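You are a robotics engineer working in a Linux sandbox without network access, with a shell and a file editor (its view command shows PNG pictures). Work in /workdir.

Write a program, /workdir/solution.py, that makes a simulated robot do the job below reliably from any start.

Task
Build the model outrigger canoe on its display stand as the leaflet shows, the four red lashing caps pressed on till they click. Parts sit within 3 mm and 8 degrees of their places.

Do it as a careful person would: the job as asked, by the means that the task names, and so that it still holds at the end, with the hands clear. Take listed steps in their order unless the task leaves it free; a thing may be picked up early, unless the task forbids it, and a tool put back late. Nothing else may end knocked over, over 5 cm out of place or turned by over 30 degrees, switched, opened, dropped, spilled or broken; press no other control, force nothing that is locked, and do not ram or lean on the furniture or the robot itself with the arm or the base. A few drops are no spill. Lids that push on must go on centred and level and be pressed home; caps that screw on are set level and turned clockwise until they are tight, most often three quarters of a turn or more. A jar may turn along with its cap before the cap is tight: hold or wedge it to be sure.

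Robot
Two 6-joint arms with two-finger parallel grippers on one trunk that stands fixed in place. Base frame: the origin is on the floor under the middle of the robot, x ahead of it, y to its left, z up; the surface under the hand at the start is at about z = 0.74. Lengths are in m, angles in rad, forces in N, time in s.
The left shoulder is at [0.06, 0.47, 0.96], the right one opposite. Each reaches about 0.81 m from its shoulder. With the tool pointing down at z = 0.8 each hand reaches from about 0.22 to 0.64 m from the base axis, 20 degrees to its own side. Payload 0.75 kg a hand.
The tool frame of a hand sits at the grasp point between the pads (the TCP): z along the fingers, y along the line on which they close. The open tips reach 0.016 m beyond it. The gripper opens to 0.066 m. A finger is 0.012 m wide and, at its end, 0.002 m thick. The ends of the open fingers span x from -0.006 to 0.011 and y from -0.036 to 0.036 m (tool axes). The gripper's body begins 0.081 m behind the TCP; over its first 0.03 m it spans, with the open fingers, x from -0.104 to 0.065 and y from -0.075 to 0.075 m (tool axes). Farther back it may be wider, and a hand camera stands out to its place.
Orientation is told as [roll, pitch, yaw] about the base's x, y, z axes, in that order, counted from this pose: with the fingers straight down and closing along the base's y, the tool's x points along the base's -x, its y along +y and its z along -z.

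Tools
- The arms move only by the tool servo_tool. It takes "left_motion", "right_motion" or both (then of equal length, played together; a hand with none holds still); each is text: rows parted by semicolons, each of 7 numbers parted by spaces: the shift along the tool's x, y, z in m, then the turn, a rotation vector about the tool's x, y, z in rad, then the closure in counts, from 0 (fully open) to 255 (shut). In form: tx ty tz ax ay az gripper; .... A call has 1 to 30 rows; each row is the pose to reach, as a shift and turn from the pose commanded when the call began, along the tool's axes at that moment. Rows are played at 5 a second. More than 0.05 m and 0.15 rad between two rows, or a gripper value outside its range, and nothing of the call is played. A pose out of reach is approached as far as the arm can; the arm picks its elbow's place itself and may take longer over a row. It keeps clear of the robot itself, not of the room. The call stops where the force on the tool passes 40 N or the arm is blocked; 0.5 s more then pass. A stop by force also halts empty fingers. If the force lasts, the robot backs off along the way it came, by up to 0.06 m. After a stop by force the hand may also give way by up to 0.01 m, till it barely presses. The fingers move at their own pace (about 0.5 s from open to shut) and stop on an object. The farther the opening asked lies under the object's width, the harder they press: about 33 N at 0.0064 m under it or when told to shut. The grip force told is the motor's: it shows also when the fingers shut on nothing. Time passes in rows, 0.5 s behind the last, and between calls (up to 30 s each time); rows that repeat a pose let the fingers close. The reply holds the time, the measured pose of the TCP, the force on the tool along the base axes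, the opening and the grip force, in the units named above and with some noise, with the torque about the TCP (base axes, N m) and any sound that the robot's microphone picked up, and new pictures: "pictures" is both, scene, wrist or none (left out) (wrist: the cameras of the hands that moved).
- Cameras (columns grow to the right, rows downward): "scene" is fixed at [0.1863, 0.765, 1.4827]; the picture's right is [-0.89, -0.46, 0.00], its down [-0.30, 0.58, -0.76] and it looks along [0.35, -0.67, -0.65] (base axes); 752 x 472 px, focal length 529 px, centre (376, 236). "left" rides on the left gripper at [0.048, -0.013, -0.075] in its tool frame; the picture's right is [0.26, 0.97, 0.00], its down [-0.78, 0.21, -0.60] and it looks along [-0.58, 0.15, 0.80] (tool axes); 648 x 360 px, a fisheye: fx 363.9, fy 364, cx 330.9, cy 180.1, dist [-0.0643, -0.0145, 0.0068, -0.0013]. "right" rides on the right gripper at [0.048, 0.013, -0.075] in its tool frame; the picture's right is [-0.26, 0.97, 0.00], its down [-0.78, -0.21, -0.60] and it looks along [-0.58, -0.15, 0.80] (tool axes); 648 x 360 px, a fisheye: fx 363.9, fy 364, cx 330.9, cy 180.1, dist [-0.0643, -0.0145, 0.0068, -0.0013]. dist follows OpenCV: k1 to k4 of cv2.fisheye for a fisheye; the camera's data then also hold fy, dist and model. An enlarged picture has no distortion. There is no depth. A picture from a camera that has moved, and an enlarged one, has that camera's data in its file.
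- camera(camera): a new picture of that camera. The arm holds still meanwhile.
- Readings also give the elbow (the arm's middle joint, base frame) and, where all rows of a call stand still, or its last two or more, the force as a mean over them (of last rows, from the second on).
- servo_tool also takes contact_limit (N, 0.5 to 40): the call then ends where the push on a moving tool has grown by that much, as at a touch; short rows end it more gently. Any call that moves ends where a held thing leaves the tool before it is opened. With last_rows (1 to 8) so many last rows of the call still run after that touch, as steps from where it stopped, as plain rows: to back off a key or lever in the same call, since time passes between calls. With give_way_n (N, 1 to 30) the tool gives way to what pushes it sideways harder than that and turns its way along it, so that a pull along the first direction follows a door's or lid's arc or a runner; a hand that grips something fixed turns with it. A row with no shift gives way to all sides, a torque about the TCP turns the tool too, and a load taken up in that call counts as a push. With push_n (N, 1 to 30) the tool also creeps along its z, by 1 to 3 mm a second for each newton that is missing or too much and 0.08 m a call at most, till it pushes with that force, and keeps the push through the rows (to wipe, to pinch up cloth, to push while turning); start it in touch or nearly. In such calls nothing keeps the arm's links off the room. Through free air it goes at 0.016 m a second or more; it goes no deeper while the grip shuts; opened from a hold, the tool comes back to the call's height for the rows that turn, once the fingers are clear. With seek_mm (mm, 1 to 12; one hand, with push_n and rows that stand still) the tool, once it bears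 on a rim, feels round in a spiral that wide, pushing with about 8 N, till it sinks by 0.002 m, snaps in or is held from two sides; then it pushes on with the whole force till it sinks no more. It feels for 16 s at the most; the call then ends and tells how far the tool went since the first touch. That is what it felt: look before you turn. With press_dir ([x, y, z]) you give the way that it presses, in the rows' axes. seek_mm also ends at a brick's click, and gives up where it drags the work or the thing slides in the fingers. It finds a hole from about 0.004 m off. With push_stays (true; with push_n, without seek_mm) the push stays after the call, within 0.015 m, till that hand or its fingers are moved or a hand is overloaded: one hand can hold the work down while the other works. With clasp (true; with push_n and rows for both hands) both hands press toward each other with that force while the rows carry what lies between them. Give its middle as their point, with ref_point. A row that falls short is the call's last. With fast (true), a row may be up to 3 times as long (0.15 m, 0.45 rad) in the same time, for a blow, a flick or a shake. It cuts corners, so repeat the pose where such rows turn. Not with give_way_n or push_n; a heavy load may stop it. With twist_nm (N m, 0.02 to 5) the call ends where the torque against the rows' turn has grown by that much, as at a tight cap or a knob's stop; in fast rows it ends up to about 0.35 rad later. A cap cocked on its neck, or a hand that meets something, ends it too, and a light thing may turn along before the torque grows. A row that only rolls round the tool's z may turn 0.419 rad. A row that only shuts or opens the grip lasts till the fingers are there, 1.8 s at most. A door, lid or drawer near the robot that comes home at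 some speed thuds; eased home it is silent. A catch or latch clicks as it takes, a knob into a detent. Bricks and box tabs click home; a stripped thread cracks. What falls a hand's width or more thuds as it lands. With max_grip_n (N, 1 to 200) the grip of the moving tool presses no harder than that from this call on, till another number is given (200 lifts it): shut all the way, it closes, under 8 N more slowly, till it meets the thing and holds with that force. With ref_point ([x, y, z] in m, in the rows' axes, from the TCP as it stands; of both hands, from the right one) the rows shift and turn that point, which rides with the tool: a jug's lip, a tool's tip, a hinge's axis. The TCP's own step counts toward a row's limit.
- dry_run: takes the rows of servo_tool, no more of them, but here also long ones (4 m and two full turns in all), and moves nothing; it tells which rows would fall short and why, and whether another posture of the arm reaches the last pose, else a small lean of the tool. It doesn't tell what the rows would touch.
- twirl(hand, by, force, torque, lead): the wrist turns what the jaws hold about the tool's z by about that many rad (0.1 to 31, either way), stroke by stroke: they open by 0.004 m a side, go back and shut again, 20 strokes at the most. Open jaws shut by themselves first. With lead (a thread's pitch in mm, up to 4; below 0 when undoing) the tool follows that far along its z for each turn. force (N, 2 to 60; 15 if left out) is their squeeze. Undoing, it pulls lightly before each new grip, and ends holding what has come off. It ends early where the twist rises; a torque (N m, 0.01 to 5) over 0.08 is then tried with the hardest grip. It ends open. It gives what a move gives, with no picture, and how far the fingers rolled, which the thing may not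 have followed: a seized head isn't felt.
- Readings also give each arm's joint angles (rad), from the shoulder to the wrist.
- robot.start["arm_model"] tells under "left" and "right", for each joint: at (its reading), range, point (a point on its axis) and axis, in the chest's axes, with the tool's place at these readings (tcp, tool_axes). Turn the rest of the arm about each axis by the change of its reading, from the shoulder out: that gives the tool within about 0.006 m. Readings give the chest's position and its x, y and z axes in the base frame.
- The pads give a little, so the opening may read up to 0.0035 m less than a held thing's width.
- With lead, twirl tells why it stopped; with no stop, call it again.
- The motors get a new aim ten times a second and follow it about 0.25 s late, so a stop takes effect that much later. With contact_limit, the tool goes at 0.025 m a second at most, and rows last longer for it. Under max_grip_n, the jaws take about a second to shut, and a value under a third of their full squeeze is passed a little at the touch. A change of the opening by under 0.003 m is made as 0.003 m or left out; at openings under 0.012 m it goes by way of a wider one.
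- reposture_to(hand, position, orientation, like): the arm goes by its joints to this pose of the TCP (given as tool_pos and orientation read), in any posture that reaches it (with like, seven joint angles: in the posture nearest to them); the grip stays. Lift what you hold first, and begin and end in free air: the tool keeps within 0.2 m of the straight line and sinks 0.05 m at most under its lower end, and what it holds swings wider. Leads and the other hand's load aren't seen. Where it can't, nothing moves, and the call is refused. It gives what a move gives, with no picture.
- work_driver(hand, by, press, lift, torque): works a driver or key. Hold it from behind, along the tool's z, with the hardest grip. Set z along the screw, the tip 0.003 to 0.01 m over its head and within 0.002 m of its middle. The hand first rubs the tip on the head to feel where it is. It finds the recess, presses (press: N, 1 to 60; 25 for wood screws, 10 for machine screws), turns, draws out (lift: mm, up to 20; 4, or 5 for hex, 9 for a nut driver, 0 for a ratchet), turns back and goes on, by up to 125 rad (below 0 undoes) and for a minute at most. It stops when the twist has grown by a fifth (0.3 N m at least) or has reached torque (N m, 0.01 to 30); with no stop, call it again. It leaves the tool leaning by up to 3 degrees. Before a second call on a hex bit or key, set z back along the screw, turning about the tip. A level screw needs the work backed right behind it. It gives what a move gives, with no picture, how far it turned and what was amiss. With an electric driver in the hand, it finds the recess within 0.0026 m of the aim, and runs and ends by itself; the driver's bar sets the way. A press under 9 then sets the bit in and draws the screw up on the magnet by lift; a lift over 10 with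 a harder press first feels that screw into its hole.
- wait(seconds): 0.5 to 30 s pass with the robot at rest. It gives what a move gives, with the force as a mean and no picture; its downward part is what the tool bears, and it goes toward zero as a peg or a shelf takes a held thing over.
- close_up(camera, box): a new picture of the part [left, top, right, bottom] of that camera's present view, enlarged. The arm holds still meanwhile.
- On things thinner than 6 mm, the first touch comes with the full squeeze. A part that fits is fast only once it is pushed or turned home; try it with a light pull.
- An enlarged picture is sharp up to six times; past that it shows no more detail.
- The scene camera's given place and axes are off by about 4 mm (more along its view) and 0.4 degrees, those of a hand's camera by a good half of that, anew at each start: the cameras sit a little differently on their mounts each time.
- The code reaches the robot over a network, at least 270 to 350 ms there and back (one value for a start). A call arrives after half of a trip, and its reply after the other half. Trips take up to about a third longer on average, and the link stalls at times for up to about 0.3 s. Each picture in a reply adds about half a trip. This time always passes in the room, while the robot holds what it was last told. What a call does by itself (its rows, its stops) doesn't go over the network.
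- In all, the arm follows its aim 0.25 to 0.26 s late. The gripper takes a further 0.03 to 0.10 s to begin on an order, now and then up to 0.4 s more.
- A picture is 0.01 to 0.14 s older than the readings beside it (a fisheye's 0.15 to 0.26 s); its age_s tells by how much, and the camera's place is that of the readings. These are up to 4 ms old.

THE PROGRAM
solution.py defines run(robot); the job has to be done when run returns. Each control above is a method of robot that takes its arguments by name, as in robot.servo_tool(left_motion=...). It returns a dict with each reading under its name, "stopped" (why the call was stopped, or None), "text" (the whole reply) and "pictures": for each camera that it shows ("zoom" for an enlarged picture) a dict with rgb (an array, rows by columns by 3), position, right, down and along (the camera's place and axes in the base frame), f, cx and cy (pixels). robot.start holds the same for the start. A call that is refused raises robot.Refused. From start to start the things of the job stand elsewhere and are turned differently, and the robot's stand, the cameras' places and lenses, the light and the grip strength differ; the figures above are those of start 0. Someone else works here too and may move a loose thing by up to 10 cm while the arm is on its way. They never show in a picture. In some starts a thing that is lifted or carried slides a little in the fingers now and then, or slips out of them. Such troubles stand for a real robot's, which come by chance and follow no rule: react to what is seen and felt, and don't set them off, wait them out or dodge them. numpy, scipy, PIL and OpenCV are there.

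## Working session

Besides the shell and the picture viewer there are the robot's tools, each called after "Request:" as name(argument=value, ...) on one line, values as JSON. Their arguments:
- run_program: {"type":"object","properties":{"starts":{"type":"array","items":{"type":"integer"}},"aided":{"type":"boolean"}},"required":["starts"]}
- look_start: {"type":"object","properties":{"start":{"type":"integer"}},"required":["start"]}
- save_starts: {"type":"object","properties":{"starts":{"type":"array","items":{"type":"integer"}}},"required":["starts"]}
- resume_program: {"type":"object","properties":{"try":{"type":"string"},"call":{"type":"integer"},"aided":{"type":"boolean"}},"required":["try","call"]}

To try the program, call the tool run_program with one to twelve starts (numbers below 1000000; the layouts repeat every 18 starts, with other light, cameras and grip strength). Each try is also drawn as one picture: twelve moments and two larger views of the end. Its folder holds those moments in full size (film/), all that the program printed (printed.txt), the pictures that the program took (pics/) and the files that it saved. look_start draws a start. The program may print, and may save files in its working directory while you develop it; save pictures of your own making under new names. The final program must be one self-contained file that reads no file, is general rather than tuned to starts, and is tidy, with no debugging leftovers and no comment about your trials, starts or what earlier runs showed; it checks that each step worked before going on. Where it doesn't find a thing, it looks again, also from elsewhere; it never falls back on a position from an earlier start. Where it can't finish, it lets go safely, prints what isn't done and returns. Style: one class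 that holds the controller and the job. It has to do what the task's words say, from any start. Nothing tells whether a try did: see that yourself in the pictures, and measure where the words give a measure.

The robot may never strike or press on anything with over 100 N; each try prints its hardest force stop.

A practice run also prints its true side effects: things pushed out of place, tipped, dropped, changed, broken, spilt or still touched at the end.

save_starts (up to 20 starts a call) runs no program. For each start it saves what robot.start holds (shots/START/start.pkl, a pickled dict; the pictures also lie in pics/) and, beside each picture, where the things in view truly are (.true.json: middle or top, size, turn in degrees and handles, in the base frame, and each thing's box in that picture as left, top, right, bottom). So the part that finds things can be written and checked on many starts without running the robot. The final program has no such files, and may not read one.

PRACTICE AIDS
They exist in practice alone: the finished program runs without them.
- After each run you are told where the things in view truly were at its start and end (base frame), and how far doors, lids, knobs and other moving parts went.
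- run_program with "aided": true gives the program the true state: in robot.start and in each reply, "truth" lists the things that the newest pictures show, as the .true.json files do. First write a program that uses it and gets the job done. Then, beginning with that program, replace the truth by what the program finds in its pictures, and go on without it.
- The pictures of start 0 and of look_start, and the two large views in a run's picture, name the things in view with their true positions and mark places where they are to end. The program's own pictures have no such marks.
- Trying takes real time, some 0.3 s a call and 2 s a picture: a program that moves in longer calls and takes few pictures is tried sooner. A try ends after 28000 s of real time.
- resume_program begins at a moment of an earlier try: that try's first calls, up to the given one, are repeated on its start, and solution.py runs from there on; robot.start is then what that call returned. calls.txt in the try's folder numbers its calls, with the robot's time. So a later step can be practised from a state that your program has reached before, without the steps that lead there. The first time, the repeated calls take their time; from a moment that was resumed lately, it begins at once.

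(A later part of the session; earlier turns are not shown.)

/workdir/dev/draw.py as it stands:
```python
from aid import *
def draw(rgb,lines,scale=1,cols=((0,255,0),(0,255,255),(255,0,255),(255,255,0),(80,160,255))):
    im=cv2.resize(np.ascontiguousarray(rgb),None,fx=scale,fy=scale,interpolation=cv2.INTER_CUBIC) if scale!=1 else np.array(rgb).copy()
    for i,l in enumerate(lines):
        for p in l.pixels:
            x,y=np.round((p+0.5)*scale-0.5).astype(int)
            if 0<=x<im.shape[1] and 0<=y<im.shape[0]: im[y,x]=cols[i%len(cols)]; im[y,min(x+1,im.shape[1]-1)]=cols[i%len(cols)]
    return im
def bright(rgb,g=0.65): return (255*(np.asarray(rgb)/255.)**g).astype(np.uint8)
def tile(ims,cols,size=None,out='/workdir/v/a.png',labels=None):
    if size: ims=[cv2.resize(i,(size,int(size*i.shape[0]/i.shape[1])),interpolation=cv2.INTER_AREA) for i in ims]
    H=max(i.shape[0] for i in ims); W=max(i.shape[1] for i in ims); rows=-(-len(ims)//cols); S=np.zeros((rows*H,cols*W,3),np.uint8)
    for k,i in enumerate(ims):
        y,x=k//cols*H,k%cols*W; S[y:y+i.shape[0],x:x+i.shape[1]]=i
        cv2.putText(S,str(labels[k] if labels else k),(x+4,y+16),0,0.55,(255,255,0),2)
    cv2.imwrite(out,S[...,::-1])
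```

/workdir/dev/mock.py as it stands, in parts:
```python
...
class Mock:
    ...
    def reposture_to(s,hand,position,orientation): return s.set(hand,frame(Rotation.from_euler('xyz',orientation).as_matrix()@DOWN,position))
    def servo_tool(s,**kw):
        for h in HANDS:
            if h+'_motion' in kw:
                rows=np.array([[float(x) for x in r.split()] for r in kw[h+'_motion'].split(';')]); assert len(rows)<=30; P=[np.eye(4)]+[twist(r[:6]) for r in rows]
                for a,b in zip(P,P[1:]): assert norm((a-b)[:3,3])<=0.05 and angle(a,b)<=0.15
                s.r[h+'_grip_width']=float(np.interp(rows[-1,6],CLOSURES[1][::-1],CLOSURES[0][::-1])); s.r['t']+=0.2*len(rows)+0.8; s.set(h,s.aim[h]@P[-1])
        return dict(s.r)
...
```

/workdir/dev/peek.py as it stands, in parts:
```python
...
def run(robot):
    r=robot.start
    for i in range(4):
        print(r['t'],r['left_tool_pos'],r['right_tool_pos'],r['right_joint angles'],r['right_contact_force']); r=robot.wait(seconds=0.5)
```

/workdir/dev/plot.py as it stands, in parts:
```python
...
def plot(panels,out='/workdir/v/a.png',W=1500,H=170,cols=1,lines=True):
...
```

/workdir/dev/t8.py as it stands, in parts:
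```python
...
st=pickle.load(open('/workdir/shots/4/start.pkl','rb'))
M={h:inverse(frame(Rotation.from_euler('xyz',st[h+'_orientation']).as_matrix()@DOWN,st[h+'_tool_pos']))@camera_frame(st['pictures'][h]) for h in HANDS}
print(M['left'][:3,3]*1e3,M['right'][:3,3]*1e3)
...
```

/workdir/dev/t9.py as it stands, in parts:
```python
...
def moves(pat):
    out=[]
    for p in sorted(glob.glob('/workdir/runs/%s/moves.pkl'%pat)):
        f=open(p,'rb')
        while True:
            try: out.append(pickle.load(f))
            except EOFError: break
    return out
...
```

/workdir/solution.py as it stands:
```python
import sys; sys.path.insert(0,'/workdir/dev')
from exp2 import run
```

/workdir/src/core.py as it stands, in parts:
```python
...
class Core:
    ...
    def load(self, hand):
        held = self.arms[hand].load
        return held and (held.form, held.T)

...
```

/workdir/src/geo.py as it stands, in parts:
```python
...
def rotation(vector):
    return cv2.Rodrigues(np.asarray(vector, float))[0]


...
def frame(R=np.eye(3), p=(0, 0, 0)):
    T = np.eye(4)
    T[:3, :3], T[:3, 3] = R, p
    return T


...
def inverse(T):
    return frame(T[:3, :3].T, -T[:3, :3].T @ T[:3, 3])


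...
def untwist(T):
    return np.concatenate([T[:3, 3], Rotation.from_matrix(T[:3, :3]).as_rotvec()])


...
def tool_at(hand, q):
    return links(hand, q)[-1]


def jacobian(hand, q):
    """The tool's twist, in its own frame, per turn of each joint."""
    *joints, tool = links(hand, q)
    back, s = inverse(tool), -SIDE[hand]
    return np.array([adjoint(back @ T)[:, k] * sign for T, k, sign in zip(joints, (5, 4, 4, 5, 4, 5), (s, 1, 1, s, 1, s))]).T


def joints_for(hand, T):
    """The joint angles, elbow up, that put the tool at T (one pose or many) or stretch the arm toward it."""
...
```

View /workdir/v/a.png

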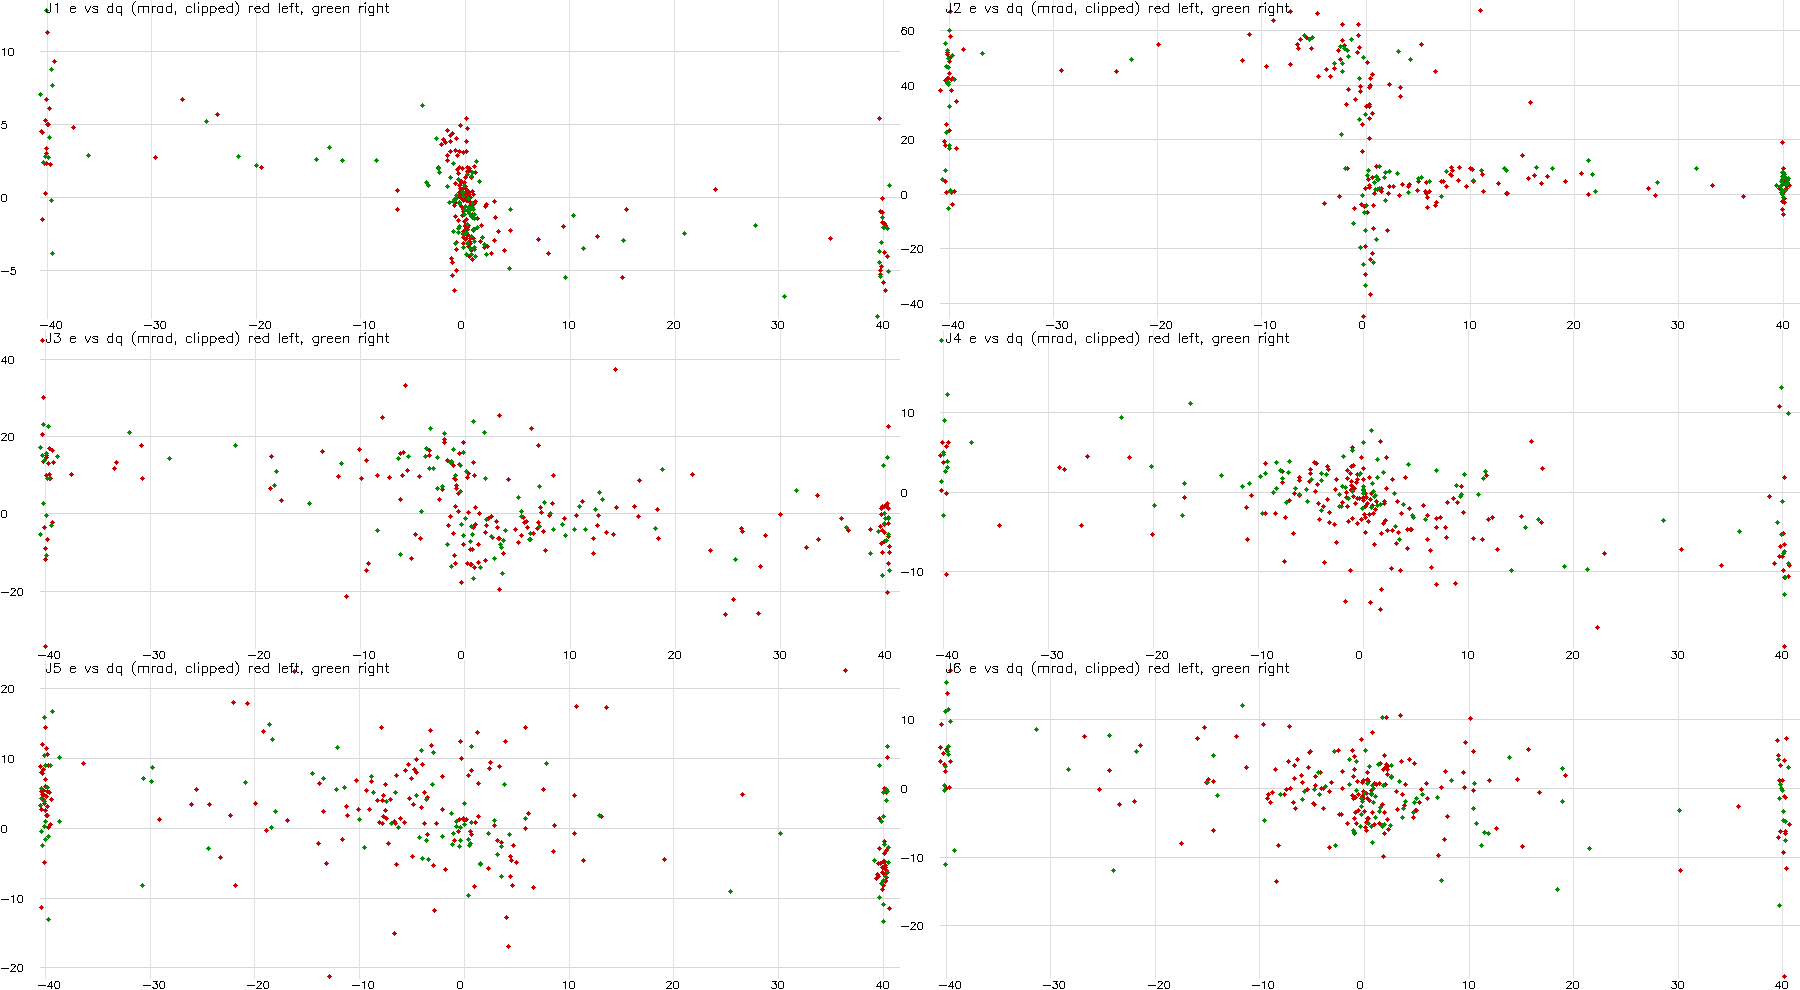

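```bash
cd /workdir/dev; cat > t11.py <<'E'
from t9 import *
np.set_printoptions(precision=1,suppress=True,linewidth=200,formatter={'float':lambda x:'%6.1f'%x})
M=moves('030*')
for m in M:
    if 607<m['n']<634 or 686<m['n']<698:
        a=m['aims']; h=m['hand']
        print(m['n'],h[0],'%2d'%m['count'],'D',np.clip((a[-1]-m['a0'])*1e3,-999,999),'dq',np.clip((m['q']-m['q0'])*1e3,-999,999),'e',(m['q']-a[-1])*1e3)
E
python t11.py; sed -n 622,634p ../runs/030_start4/calls.txt | cut -c1-200
```

```text
609 l 17 D [-473.4 -681.9  999.0 -999.0  454.8  517.5] dq [-471.4 -739.2  999.0 -999.0  459.9  499.0] e [   5.0    0.6   -5.7    4.6    5.8   -1.2]
611 l  5 D [ -28.8   40.5   36.8  -26.7  -81.8   16.0] dq [ -27.1   40.0   38.6  -28.5  -83.0   19.2] e [   6.7    0.1   -3.9    2.8    4.6    2.0]
613 l  4 D [ -22.6   37.0   26.1  -23.8  -63.5   15.3] dq [ -23.7   36.2   26.3  -22.3  -63.3   14.6] e [   5.7   -0.7   -3.7    4.3    4.8    1.2]
614 l  2 D [   0.0    0.0    0.0    0.0    0.0    0.0] dq [  -1.4    0.8    1.0   -0.9   -2.1   -0.1] e [   4.3    0.2   -2.7    3.4    2.7    1.2]
615 l  6 D [   3.8 -114.5  -50.4   42.6  109.9  -61.1] dq [  -1.1  -80.8  -37.6   38.7  105.2  -57.2] e [  -0.6   33.9   10.1   -0.5   -2.0    5.1]
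617 l 25 D [ 673.7  712.7 -999.0  694.0  -12.3  999.0] dq [ 674.2  688.5 -999.0  685.3   -0.3  999.0] e [  -0.1    9.6  -11.8   -9.2   10.1    7.2]
618 r  8 D [-228.1  -85.0  528.0  440.7  -22.9 -999.0] dq [-223.1  -68.4  518.6  433.6  -24.4 -999.0] e [   7.6   32.3   -7.0   -9.0   -2.8   11.2]
621 l  3 D [   2.5   20.4    9.8   -9.5  -23.4  -15.1] dq [   0.3   16.2   12.2   -4.2  -25.6  -16.0] e [  -1.9    6.9   -6.4   -3.4    5.6    7.3]
622 l  1 D [  -1.0  -54.7    0.4    8.9    0.4   -0.6] dq [  -0.3   -6.6    1.9    7.8    1.3   -6.0] e [  -1.2   55.1   -4.8   -4.4    6.5    1.9]
623 l  1 D [   1.0   52.1   -1.8  -11.9   -0.6    7.4] dq [  -0.1    0.4    2.5   -5.1    2.4    2.0] e [  -2.3    3.3   -0.6    2.4    9.5   -3.5]
624 l  1 D [   0.3   -7.9  -17.1   10.0    0.0   -4.5] dq [   1.2   -1.7   -7.3    1.1   -2.1    2.2] e [  -1.4    9.5    9.3   -6.6    7.4    3.2]
627 l  1 D [  -7.5   10.4   19.1    2.3   -1.1   -3.3] dq [  -2.0   10.2   -1.1    4.2    4.0   -4.7] e [   4.0    9.2  -10.9   -4.6   12.5    1.8]
628 l  1 D [   4.0  -53.7    1.0  -11.0    0.0    7.4] dq [   0.0   -0.7   -1.0   -6.6    1.2    5.5] e [  -0.0   62.2  -12.9   -0.2   13.7   -0.2]
629 l  1 D [  -0.0   -0.9    1.2   11.9   -1.4   -7.4] dq [   0.3   -5.7    1.9   -1.7   -3.1    0.8] e [   0.3   57.5  -12.1  -13.8   11.9    8.1]
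630 l  1 D [  -0.8   15.2    0.9   -0.0   -0.9   -0.0] dq [  -0.1    0.4    0.2    6.4   -0.4   -2.5] e [   1.0   42.6  -12.9   -7.4   12.4    5.6]
631 l  3 D [   0.3   46.1   11.8    2.3  -17.9   -5.0] dq [  -0.1   -0.5   18.4   11.7  -29.1   -5.3] e [   0.6   -3.9   -6.4    2.1    1.3    5.3]
632 l 10 D [   3.9  -56.0   -2.1   -7.2    3.3    7.5] dq [   0.5   -2.5    0.8  -11.2    7.5    0.5] e [  -2.8   49.6   -3.6   -1.9    5.5   -1.8]
633 l 10 D [   0.0    0.0   -0.0   -0.7    0.0    0.9] dq [  -1.4    5.3   -9.2    2.7    3.4   -0.8] e [  -4.2   55.0  -12.8    1.6    8.9   -3.5]
687 l  4 D [   3.9   11.1   44.6   24.2  -60.3  -24.4] dq [   2.8   16.8   36.5   22.9  -53.3  -25.3] e [  -3.0    4.1   -4.2   -7.7    8.9   -0.2]
688 l  1 D [  -4.5  -34.3  -19.9   -4.0   -0.4    8.1] dq [   0.4   -0.5   -1.7    1.0   -7.7    5.0] e [   2.0   37.8   13.9   -2.7    1.6   -3.2]
689 l  1 D [  -1.3    8.8    7.8   -4.4   13.0   -5.4] dq [  -0.1    0.6   -2.5   -1.6    4.4    1.5] e [   3.1   29.7    3.6    0.0   -7.0    3.6]
692 l  1 D [   1.7   29.1   17.5   10.5  -21.5   -3.4] dq [  -0.6    8.3    3.7    7.3   -5.4   -7.0] e [   0.8    8.9  -10.2   -3.1    9.1    0.0]
693 l  1 D [   1.7  -39.4    0.6  -10.7   -0.4    7.4] dq [  -0.7    0.2    5.3   -6.1   -5.2    5.3] e [  -1.6   48.4   -5.5    1.5    4.3   -2.1]
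694 l  1 D [   2.0   -0.8  -18.8   10.7   13.4   -7.4] dq [   0.3   -3.1   -0.5    4.5    4.5   -5.5] e [  -3.4   46.2   12.7   -4.7   -4.6   -0.2]
695 l  1 D [  -0.8   -0.4    4.6  -10.7  -13.4    7.4] dq [  -0.2   -3.4   -0.9   -7.0   -7.4    6.0] e [  -2.7   43.2    7.2   -1.0    1.3   -1.5]
696 l  3 D [   0.7   48.9   26.7   16.4  -18.9  -17.7] dq [   1.5    5.8   14.1   11.3  -13.9  -14.9] e [  -1.9    0.1   -5.4   -6.0    6.4    1.3]
697 l  1 D [  -4.5    4.9    6.9    3.3  -10.7   -6.0] dq [  -0.8    0.7    5.0    8.0  -10.3   -7.5] e [   1.9   -4.1   -7.3   -1.3    6.8   -0.1]
622 1064.3 s servo_tool
623 1065.4 s servo_tool
624 1066.4 s servo_tool
625 1066.7 s close_up
626 1067.4 s close_up
627 1068.9 s servo_tool
628 1069.9 s servo_tool
629 1070.9 s servo_tool
630 1071.9 s servo_tool
631 1073.3 s servo_tool
632 1076.2 s servo_tool
633 1079.0 s servo_tool
634 1081.9 s servo_tool
```

```bash
cd /workdir/dev; cat > t12.py <<'E'
from t9 import *
from plot import plot
M=moves('030*')+moves('029*')[12:]+moves('027*')
E=[];Tq=[];dq=[]
for m in M:
    h=m['hand']; T=tool_at(h,m['q']); J=jacobian(h,m['q']); w=np.r_[T[:3,:3].T@m['F'],T[:3,:3].T@m['T']]; Tq.append(J.T@w); E.append(m['q']-m['aims'][-1]); dq.append(m['q']-m['q0'])
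E=np.array(E);Tq=np.array(Tq);dq=np.array(dq); L=np.array([m['hand']=='left' for m in M]); c=np.array([m['count'] for m in M])
plot([('J%d tau vs e; red: 1 row, green 2..5, blue more'%(j+1),[(E[s,j]*1e3,Tq[s,j]) for s in(c==1,(c>1)&(c<6),c>5)]) for j in range(6)],W=900,H=330,cols=2,lines=False)
E
python t12.py
```

```text
(no output)
```

View /workdir/v/a.png

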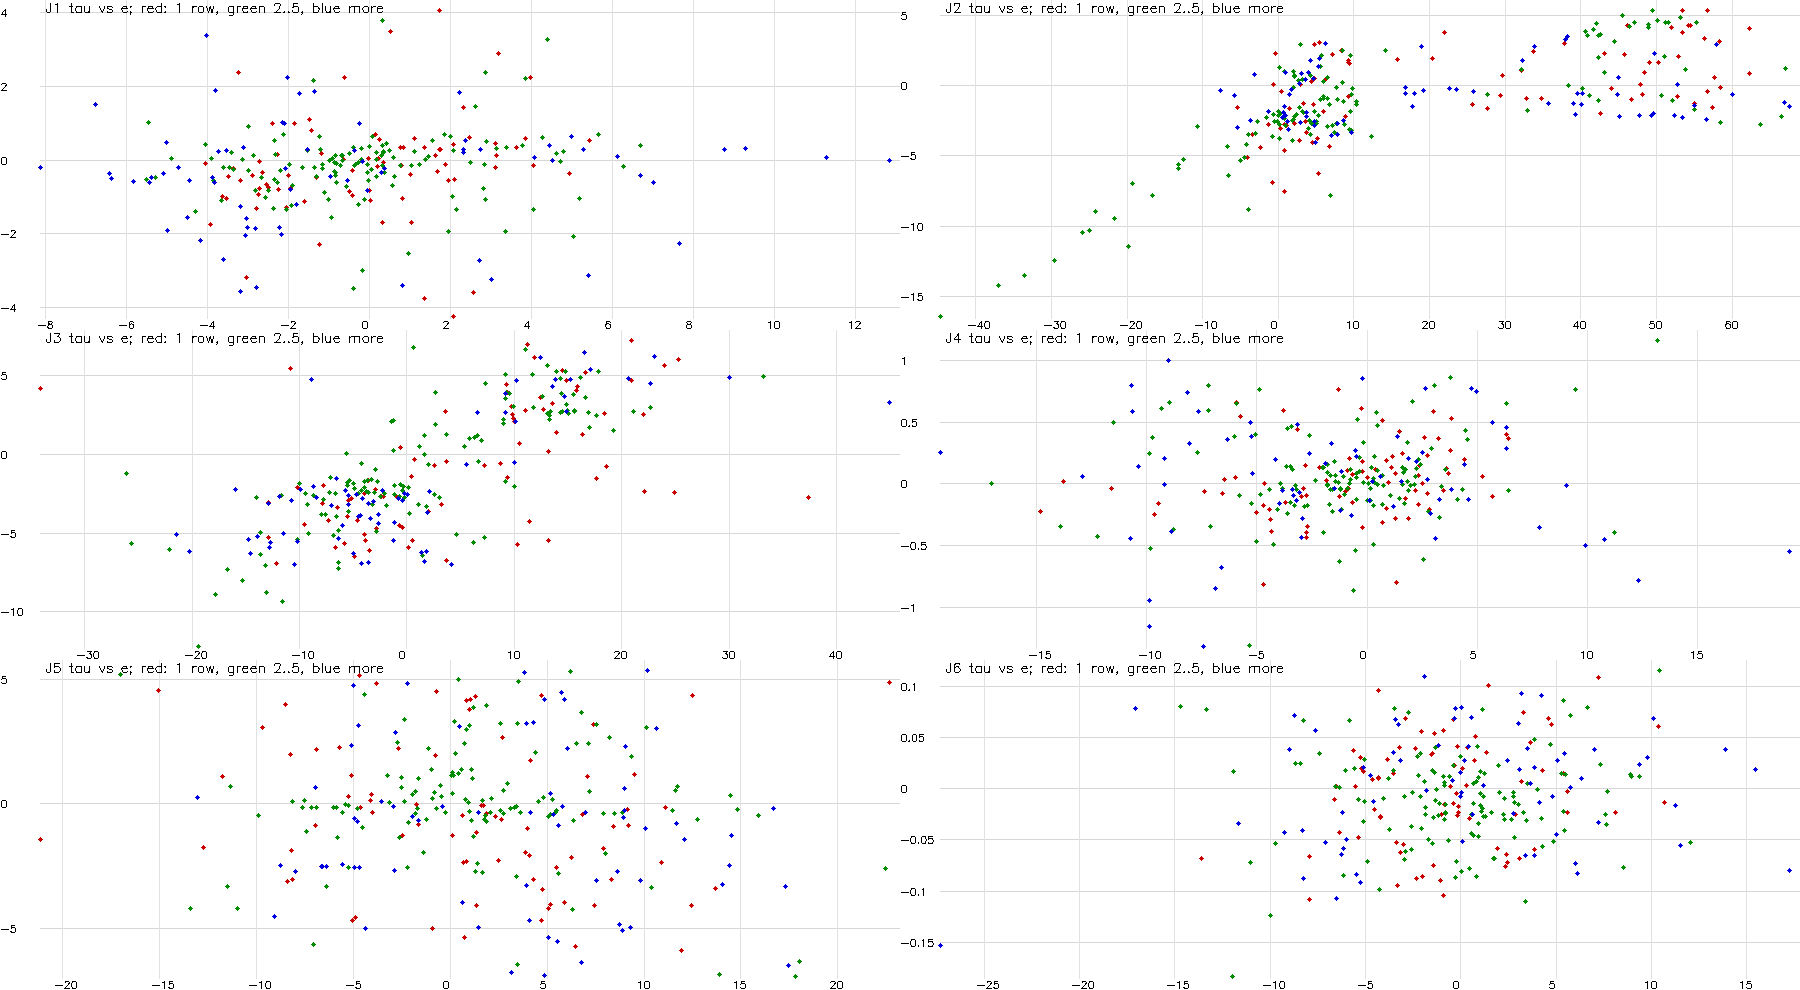

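```bash
cd /workdir/dev; cat > exp3.py <<'E'
from devkit import *
def run(robot):
    r=Tap(robot); h='left'; log=[]
    T=frame(rotation(Y*-0.3)@DOWN,[0.40,0.15,0.9]); q=joints_for(h,T); aim=[None]
    def read(R): return joints_for(h,frame(Rotation.from_euler('xyz',R[h+'_orientation']).as_matrix()@DOWN,R[h+'_tool_pos']))
    def anchor(q):
        T=tool_at(h,q); R=r.reposture_to(hand=h,position=T[:3,3].tolist(),orientation=Rotation.from_matrix(T[:3,:3]@DOWN).as_euler('xyz').tolist()); aim[0]=T; log.append(('anchor',q.copy(),read(R),R[h+'_joint angles']))
    def go(tag,qs):
        A=[tool_at(h,x) for x in qs]; R=r.servo_tool(left_motion='; '.join(' '.join('%.7f'%x for x in untwist(inverse(aim[0])@a))+' 0' for a in A)); aim[0]=A[-1]; log.append((tag,qs[-1].copy(),read(R),R[h+'_joint angles']))
    anchor(q); E=np.eye(6)
    for i in range(22): q=q+E[5]*0.002; go('J6',[q])
    for i in range(22): q=q+E[0]*0.0005; go('J1',[q])
    for i in range(22): q=q+E[4]*0.002; go('J5',[q])
    for i in range(16): q=q+0.002*np.array([1,1,1,1,1,1]); go('all',[q])
    for i in range(16): q=q+0.002*np.array([1,1,1,1,1,1]); go('all3',[q,q,q])
    for i in range(16): q=q-0.002*np.array([1,1,1,1,1,1]); anchor(q)
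    pickle.dump(log,open('log.pkl','wb'))
E
echo "import sys; sys.path.insert(0,'/workdir/dev')
from exp3 import run" > ../solution.py
```

```text
(no output)
```

Request:
run_program(starts=[4], aided=true)

```text
start 4: the program ran to its end; ended at 125 s after 115 calls; force stops 0; side effects: none; picture: runs/031_start4/film.png
truly, at the start (base frame, m): canoe display stand middle [0.518, 0.05, 0.758], turned -90.0 degrees; canoe hull middle [0.317, 0.033, 0.769], turned -87.0 degrees; outrigger float middle [0.383, 0.076, 0.769], turned -91.0 degrees; outrigger boom middle [0.344, -0.452, 0.749], turned 105.0 degrees; outrigger boom middle [0.593, -0.148, 0.749], turned 71.0 degrees; canoe seat middle [0.425, -0.268, 0.751], turned -16.0 degrees; canoe seat middle [0.319, -0.254, 0.751], turned 146.0 degrees; canoe seat middle [0.404, -0.341, 0.751], turned -107.0 degrees; bamboo platform middle [0.531, -0.435, 0.753], turned -66.0 degrees; tiki figure middle [0.43, 0.246, 0.764], turned -78.0 degrees; little drum middle [0.305, 0.273, 0.755], turned 162.0 degrees; carved prow middle [0.515, 0.229, 0.746], turned 158.0 degrees; tall stern post middle [0.46, 0.462, 0.791], turned -90.0 degrees; paddle middle [0.385, 0.45, 0.799], turned -90.0 degrees; paddle middle [0.385, 0.37, 0.799], turned -90.0 degrees; large beige sail middle [0.56, 0.443, 0.873], turned -90.0 degrees
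truly, at the end (base frame, m): canoe display stand middle [0.518, 0.05, 0.758], turned -90.0 degrees; canoe hull middle [0.317, 0.033, 0.769], turned -87.0 degrees; outrigger float middle [0.383, 0.076, 0.769], turned -91.0 degrees; outrigger boom middle [0.344, -0.452, 0.749], turned 105.0 degrees; outrigger boom middle [0.593, -0.148, 0.749], turned 71.0 degrees; canoe seat middle [0.425, -0.268, 0.751], turned -16.0 degrees; canoe seat middle [0.319, -0.254, 0.751], turned 146.0 degrees; canoe seat middle [0.404, -0.341, 0.751], turned -107.0 degrees; bamboo platform middle [0.531, -0.435, 0.753], turned -66.0 degrees; tiki figure middle [0.43, 0.246, 0.764], turned -78.0 degrees; little drum middle [0.305, 0.273, 0.755], turned 162.0 degrees; carved prow middle [0.515, 0.229, 0.746], turned 158.0 degrees; tall stern post middle [0.46, 0.462, 0.791], turned -90.0 degrees; paddle middle [0.385, 0.45, 0.799], turned -90.0 degrees; paddle middle [0.385, 0.37, 0.799], turned -90.0 degrees; large beige sail middle [0.56, 0.443, 0.873], turned -90.0 degrees
```

```bash
cd /workdir/dev; cat > t13.py <<'E'
from aid import *
from plot import plot
L=pickle.load(open('/workdir/runs/031_start4/log.pkl','rb'))
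A=np.array([l[1] for l in L]); Q=np.array([l[2] for l in L]); print(A[0])
d=np.array([untwist(inverse(tool_at('left',a))@tool_at('left',q)) for a,q in zip(A,Q)])
plot([('J%d'%(j+1),[(A[:,j]-A[0,j])*1e3,(Q[:,j]-A[0,j])*1e3]) for j in range(6)],W=950,H=330,cols=2)
E
python t13.py
```

```text
[ 0.85   0.339  1.687 -0.28   0.933  0.997]
```

View /workdir/v/a.png

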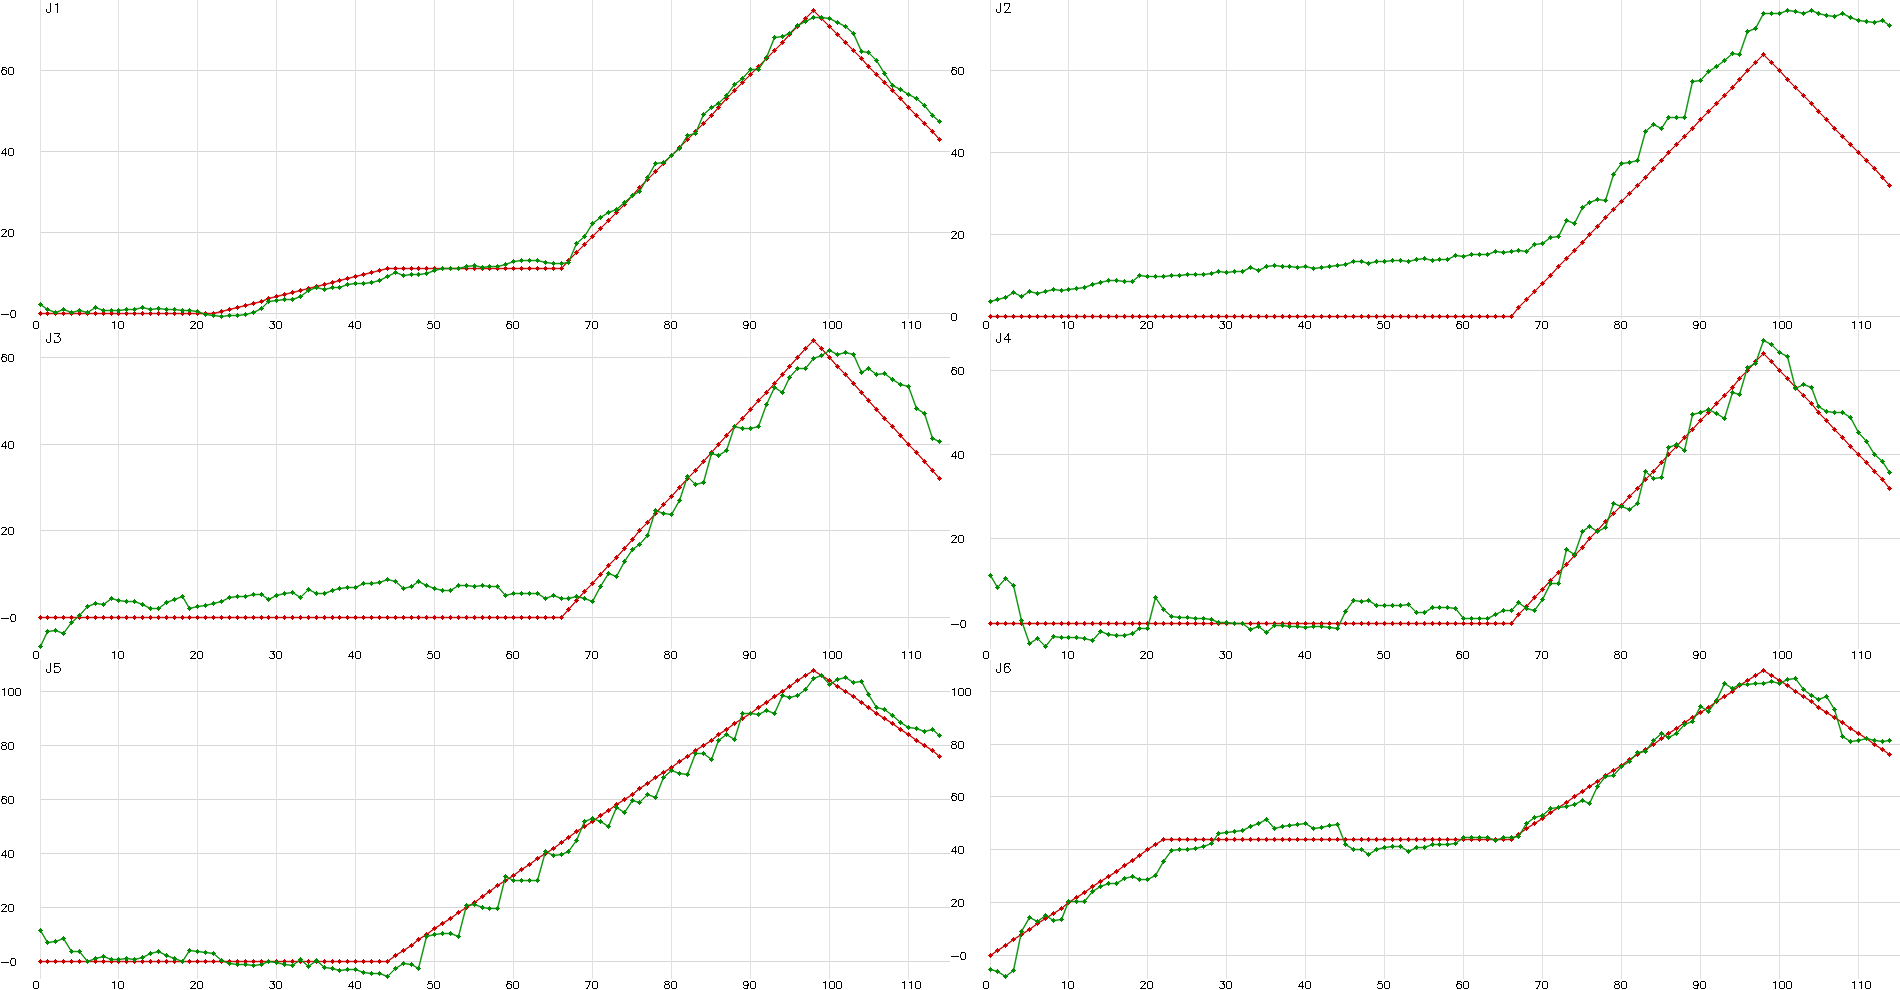

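```bash
cd /workdir/dev; cat >> t13.py <<'E'
np.set_printoptions(precision=1,suppress=True,linewidth=200,formatter={'float':lambda x:'%5.1f'%x})
for i in [*range(0,8),*range(19,31),*range(43,61),*range(66,99)]:
    Ta,Tq=tool_at('left',A[i]),tool_at('left',Q[i])
    print('%2d'%i,L[i][0][:4].ljust(4),'dq',(Q[i]-Q[i-1])*1e3 if i else 0,'e',(Q[i]-A[i])*1e3,'pos',(Tq-Ta)[:3,3]*1e3)
E
python t13.py
```

```text
[ 0.85   0.339  1.687 -0.28   0.933  0.997]
 0 anch dq 0 e [  2.1   3.7  -6.5  11.3  11.5  -5.3] pos [ -2.1  -1.2  -0.5]
 1 J6   dq [ -1.2   0.3   3.3  -2.8  -4.5  -0.6] e [  1.0   4.0  -3.2   8.4   7.0  -7.8] pos [ -1.6  -0.5  -1.4]
 2 J6   dq [ -0.8   0.5   0.2   2.1   0.2  -1.8] e [  0.2   4.5  -3.0  10.5   7.2 -11.7] pos [ -1.7  -0.3  -1.8]
 3 J6   dq [  0.8   1.3  -0.5  -1.7   1.1   1.9] e [  1.0   5.8  -3.5   8.9   8.3 -11.8] pos [ -1.8  -0.3  -2.2]
 4 J6   dq [ -0.8  -0.9   2.5  -8.2  -4.6  15.0] e [  0.1   4.9  -1.0   0.7   3.8   1.2] pos [ -0.5   0.5  -2.1]
 5 J6   dq [  0.4   1.1   1.6  -5.6   0.0   5.3] e [  0.5   6.0   0.6  -4.9   3.8   4.5] pos [ -0.3   1.3  -2.9]
 6 J6   dq [ -0.4  -0.4   2.1   1.2  -3.7  -1.6] e [  0.2   5.6   2.7  -3.7   0.1   0.8] pos [ -0.4   1.2  -3.3]
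 7 J6   dq [  1.2   0.3   0.6  -1.7   1.1   2.3] e [  1.3   6.0   3.3  -5.4   1.2   1.2] pos [ -0.8   1.3  -3.6]
19 J6   dq [ -0.1   1.4  -2.7   1.1   4.0  -1.0] e [  0.6   9.8   2.2  -1.3   4.1  -9.2] pos [ -1.3   1.6  -5.3]
20 J6   dq [ -0.2  -0.1   0.5  -0.1  -0.4  -0.0] e [  0.4   9.8   2.6  -1.4   3.6 -11.2] pos [ -1.3   1.7  -5.4]
21 J6   dq [ -0.8  -0.0   0.1   7.4  -0.2   1.6] e [ -0.4   9.8   2.7   6.0   3.4 -11.6] pos [ -2.0   1.3  -5.7]
22 J6   dq [ -0.3  -0.1   0.6  -2.9  -0.6   5.4] e [ -0.7   9.6   3.4   3.1   2.8  -8.2] pos [ -1.6   1.7  -5.7]
23 J1   dq [ -0.0   0.3   0.3  -1.5  -2.6   3.9] e [ -1.2   9.9   3.7   1.6   0.2  -4.3] pos [ -1.0   1.7  -5.8]
24 J1   dq [  0.0   0.0   1.1  -0.2  -1.1   0.4] e [ -1.7  10.0   4.8   1.4  -0.9  -3.9] pos [ -1.0   1.9  -6.1]
25 J1   dq [  0.0   0.1   0.1  -0.1  -0.3   0.1] e [ -2.2  10.1   4.9   1.3  -1.2  -3.8] pos [ -0.8   2.1  -6.2]
26 J1   dq [  0.3   0.2   0.1  -0.1  -0.2   0.4] e [ -2.4  10.3   5.0   1.2  -1.3  -3.4] pos [ -0.8   2.2  -6.3]
27 J1   dq [  0.5  -0.0   0.4  -0.2  -0.2   0.7] e [ -2.4  10.3   5.4   1.0  -1.6  -2.7] pos [ -0.8   2.2  -6.4]
28 J1   dq [  1.0   0.1  -0.1  -0.2   0.3   1.0] e [ -1.9  10.3   5.3   0.9  -1.3  -1.7] pos [ -0.9   2.1  -6.4]
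29 J1   dq [  1.6   0.6  -0.9  -0.6   1.2   3.8] e [ -0.7  10.9   4.3   0.3  -0.1   2.1] pos [ -1.2   1.8  -6.4]
30 J1   dq [  0.4  -0.2   0.7  -0.2  -0.4   0.6] e [ -0.9  10.7   5.1   0.1  -0.5   2.6] pos [ -1.2   2.0  -6.5]
43 J1   dq [  0.3   0.2   0.1  -0.1  -0.2   0.4] e [ -2.5  12.1   8.1  -1.0  -4.5   5.0] pos [ -0.8   2.8  -7.9]
44 J1   dq [  1.1   0.2   0.8  -0.2  -0.9   0.4] e [ -1.9  12.3   8.8  -1.2  -5.4   5.5] pos [ -1.1   2.6  -8.2]
45 J5   dq [  0.9   0.3  -0.5   4.0   2.7  -7.3] e [ -1.0  12.6   8.3   2.8  -4.7  -1.8] pos [ -1.9   2.0  -8.3]
46 J5   dq [ -0.5   0.8  -1.6   2.4   1.7  -2.2] e [ -1.6  13.3   6.7   5.3  -5.0  -4.0] pos [ -1.7   1.5  -8.3]
47 J5   dq [  0.2  -0.0   0.4  -0.1  -0.3   0.3] e [ -1.4  13.3   7.1   5.1  -7.3  -3.7] pos [ -1.5   1.2  -8.3]
48 J5   dq [ -0.1  -0.5   1.2   0.2  -1.2  -2.1] e [ -1.5  12.8   8.3   5.4 -10.5  -5.7] pos [ -1.4   1.0  -8.3]
49 J5   dq [  0.3   0.6  -0.8  -1.2  11.7   1.9] e [ -1.2  13.4   7.5   4.2  -0.8  -3.9] pos [ -2.2   2.4  -8.6]
50 J5   dq [  0.8  -0.0  -0.7   0.0   0.9   0.6] e [ -0.4  13.4   6.8   4.2  -1.9  -3.3] pos [ -2.2   1.8  -8.3]
51 J5   dq [  0.5   0.3  -0.4  -0.0   0.3   0.5] e [  0.1  13.6   6.4   4.2  -3.6  -2.8] pos [ -2.1   1.3  -8.3]
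52 J5   dq [  0.0   0.0   0.0   0.0   0.0   0.0] e [  0.1  13.6   6.4   4.2  -5.6  -2.8] pos [ -1.9   0.9  -8.2]
53 J5   dq [  0.0  -0.1   1.0   0.2  -1.3  -1.8] e [  0.1  13.5   7.4   4.4  -8.9  -4.6] pos [ -1.8   0.6  -8.4]
54 J5   dq [  0.6   0.3   0.1  -1.8  11.7   1.6] e [  0.6  13.8   7.5   2.6   0.9  -3.0] pos [ -2.8   2.2  -8.7]
55 J5   dq [  0.2   0.2  -0.4   0.0   0.2   0.1] e [  0.8  14.0   7.1   2.6  -1.0  -2.9] pos [ -2.6   1.8  -8.6]
56 J5   dq [ -0.5  -0.4   0.2   1.0  -1.2   0.8] e [  0.3  13.6   7.4   3.6  -4.2  -2.1] pos [ -2.3   1.4  -8.5]
57 J5   dq [  0.2   0.4  -0.2  -0.1  -0.1   0.2] e [  0.5  14.0   7.1   3.6  -6.3  -1.9] pos [ -2.1   0.9  -8.5]
58 J5   dq [  0.0   0.0   0.0   0.0   0.0   0.0] e [  0.5  14.0   7.1   3.6  -8.3  -1.9] pos [ -1.9   0.6  -8.5]
59 J5   dq [  0.7   0.8  -2.1  -0.2  11.7   0.3] e [  1.2  14.7   5.1   3.4   1.4  -1.6] pos [ -2.7   1.5  -8.4]
60 J5   dq [  0.7  -0.1   0.6  -2.3  -1.3   2.1] e [  1.8  14.6   5.7   1.2  -1.9   0.6] pos [ -2.4   1.1  -8.4]
66 J5   dq [ -0.0   0.4  -0.7   0.0   0.2  -0.1] e [  1.2  15.9   4.5   3.0  -4.5   0.7] pos [ -1.9   0.5  -8.6]
67 all  dq [  0.4   0.3  -0.0   1.9   1.1   0.3] e [ -0.4  14.1   2.4   2.8  -5.4  -1.1] pos [ -0.8   0.3  -7.1]
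68 all  dq [  4.6  -0.4   0.5  -1.4   4.1   5.2] e [  2.2  11.7   0.9  -0.5  -3.3   2.1] pos [ -1.0  -0.4  -5.5]
69 all  dq [  1.7   1.8  -0.4  -0.5   7.2   2.0] e [  1.9  11.5  -1.5  -3.0   1.9   2.2] pos [ -0.6   0.2  -4.7]
70 all  dq [  3.4   0.2  -0.7   2.5   1.2   0.7] e [  3.3   9.7  -4.2  -2.5   1.1   0.9] pos [ -0.4  -1.2  -3.1]
71 all  dq [  1.3   1.5   3.4   3.9  -1.2   2.9] e [  2.5   9.2  -2.8  -0.6  -2.2   1.8] pos [ -0.3  -1.3  -3.3]
72 all  dq [  1.4   0.2   2.9  -0.0  -1.8   0.1] e [  2.0   7.4  -1.8  -2.6  -5.9  -0.1] pos [  0.4  -1.5  -2.6]
73 all  dq [  0.7   3.9  -0.6   8.0   6.8   0.3] e [  0.7   9.3  -4.4   3.4  -1.1  -1.8] pos [ -0.1  -1.3  -3.0]
74 all  dq [  1.7  -0.7   3.5  -1.0  -1.9   0.8] e [  0.3   6.5  -2.9   0.4  -5.0  -2.9] pos [  0.7  -1.4  -2.0]
75 all  dq [  1.6   4.0   2.6   5.4   4.6   1.5] e [ -0.0   8.5  -2.3   3.8  -2.4  -3.5] pos [ -0.2  -0.8  -3.3]
76 all  dq [  1.2   1.2   1.2   1.1  -0.6  -1.0] e [ -0.8   7.7  -3.1   2.9  -5.0  -6.5] pos [  0.7  -1.2  -2.6]
77 all  dq [  3.4   0.8   2.0  -1.1   3.0   6.3] e [  0.6   6.5  -3.1  -0.2  -4.0  -2.1] pos [  0.6  -1.3  -1.9]
78 all  dq [  3.5  -0.3   5.7   0.8  -1.3   3.9] e [  2.1   4.2   0.6  -1.3  -7.3  -0.2] pos [ -0.1  -1.4  -1.9]
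79 all  dq [  0.1   6.3  -0.6   5.7   7.5   0.4] e [  0.2   8.5  -2.0   2.4  -1.9  -1.8] pos [ -0.2  -0.6  -3.3]
80 all  dq [  1.7   2.9  -0.2  -0.8   2.5   3.5] e [ -0.1   9.4  -4.2  -0.4  -1.4  -0.4] pos [  0.6  -0.7  -3.0]
81 all  dq [  1.9   0.2   3.1  -0.7  -0.8   1.8] e [ -0.3   7.6  -3.0  -3.0  -4.2  -0.5] pos [  1.2  -0.7  -2.3]
82 all  dq [  3.3   0.5   5.6   1.4  -0.7   3.5] e [  1.0   6.1   0.6  -3.7  -6.9   0.9] pos [  0.4  -0.6  -2.6]
83 all3 dq [  0.5   7.2  -2.0   7.6   7.8   0.4] e [ -0.5  11.3  -3.4   1.9  -1.1  -0.7] pos [  0.1  -0.3  -4.0]
84 all3 dq [  4.7   1.6   0.5  -1.5   0.2   3.9] e [  2.2  10.9  -4.9  -1.6  -2.9   1.2] pos [  0.3  -1.6  -3.4]
85 all3 dq [  1.8  -1.1   6.6   0.1  -2.3   2.6] e [  2.0   7.8  -0.2  -3.5  -7.2   1.8] pos [  0.2  -1.0  -3.2]
86 all3 dq [  0.8   2.9  -0.4   7.2   7.3  -1.5] e [  0.8   8.7  -2.6   1.7  -2.0  -1.7] pos [ -0.2  -0.8  -3.1]
87 all3 dq [  2.0  -0.1   1.2   0.8   2.0   1.6] e [  0.8   6.6  -3.4   0.5  -1.9  -2.1] pos [  0.3  -1.1  -2.0]
88 all3 dq [  2.8  -0.0   5.6  -1.4  -1.9   3.6] e [  1.6   4.6   0.2  -3.0  -5.9  -0.5] pos [  0.2  -0.8  -1.9]
89 all3 dq [  1.6   8.9  -0.7   8.4   9.8   1.1] e [  1.2  11.5  -2.5   3.4   1.9  -1.4] pos [ -1.2  -0.1  -4.4]
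90 all3 dq [  2.1   0.1   0.2   0.7   0.0   5.7] e [  1.3   9.6  -4.3   2.1  -0.1   2.3] pos [ -0.3  -1.0  -3.0]
91 all3 dq [  0.0   2.2   0.5   0.5  -0.3  -1.9] e [ -0.7   9.8  -5.8   0.6  -2.4  -1.6] pos [  1.0  -1.1  -2.7]
92 all3 dq [  3.0   1.2   4.9  -0.9   1.4   4.3] e [  0.3   9.0  -2.9  -2.3  -3.0   0.6] pos [  0.6  -0.5  -3.0]
93 all3 dq [  4.9   1.5   3.9  -1.1  -1.2   6.4] e [  3.3   8.5  -1.0  -5.4  -6.3   5.0] pos [  0.1  -1.1  -3.2]
94 all3 dq [  0.1   1.7  -1.0   6.1   6.9  -2.0] e [  1.3   8.2  -4.0  -1.3  -1.3   1.0] pos [  0.3  -1.0  -2.4]
95 all3 dq [  1.0  -0.1   3.5  -0.4  -0.9   1.7] e [  0.3   6.1  -2.6  -3.7  -4.2   0.7] pos [  1.0  -0.7  -1.8]
96 all3 dq [  1.9   5.5   2.0   6.3   0.8  -0.1] e [  0.2   9.6  -2.6   0.7  -5.4  -1.5] pos [  0.3  -0.9  -3.5]
97 all3 dq [  0.9   0.7   0.0   1.0   2.1   0.3] e [ -0.9   8.3  -4.5  -0.4  -5.2  -3.2] pos [  1.3  -1.2  -2.4]
98 all3 dq [  1.1   3.7   2.2   5.5   4.2   0.1] e [ -1.8  10.0  -4.4   3.2  -3.1  -5.1] pos [  0.7  -0.7  -3.3]
```

```bash
cd /workdir/dev; cat > t13.py <<'E'
from aid import *
from plot import plot
L=pickle.load(open('/workdir/runs/031_start4/log.pkl','rb'))
A=np.array([l[1] for l in L]); Q=np.array([l[2] for l in L]); JA=np.array([l[3] for l in L]); print(A[0],JA[0])
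JA=JA[:,[0,1,3,4,5,6]] if abs(JA[0,2])<1e-6 else JA
off=np.median(JA-Q,0); print(off); sg=np.sign([(JA[98,j]-JA[0,j]) for j in range(6)]); JA=JA*sg; JA-=np.median(JA-Q,0)
plot([('J%d'%(j+1),[(Q[:,j]-A[:,j])*1e3,(JA[:,j]-A[:,j])*1e3]) for j in range(6)],W=950,H=330,cols=2)
print(np.std(JA-Q,0)*1e3)
E
python t13.py
```

```text
[ 0.85   0.339  1.687 -0.28   0.933  0.997] [ 0.852  0.344  0.     1.679 -0.269  0.944  0.99 ]
[-0.     0.002 -0.002  0.001  0.    -0.002]
[0.668 0.648 0.854 1.029 1.112 1.227]
```

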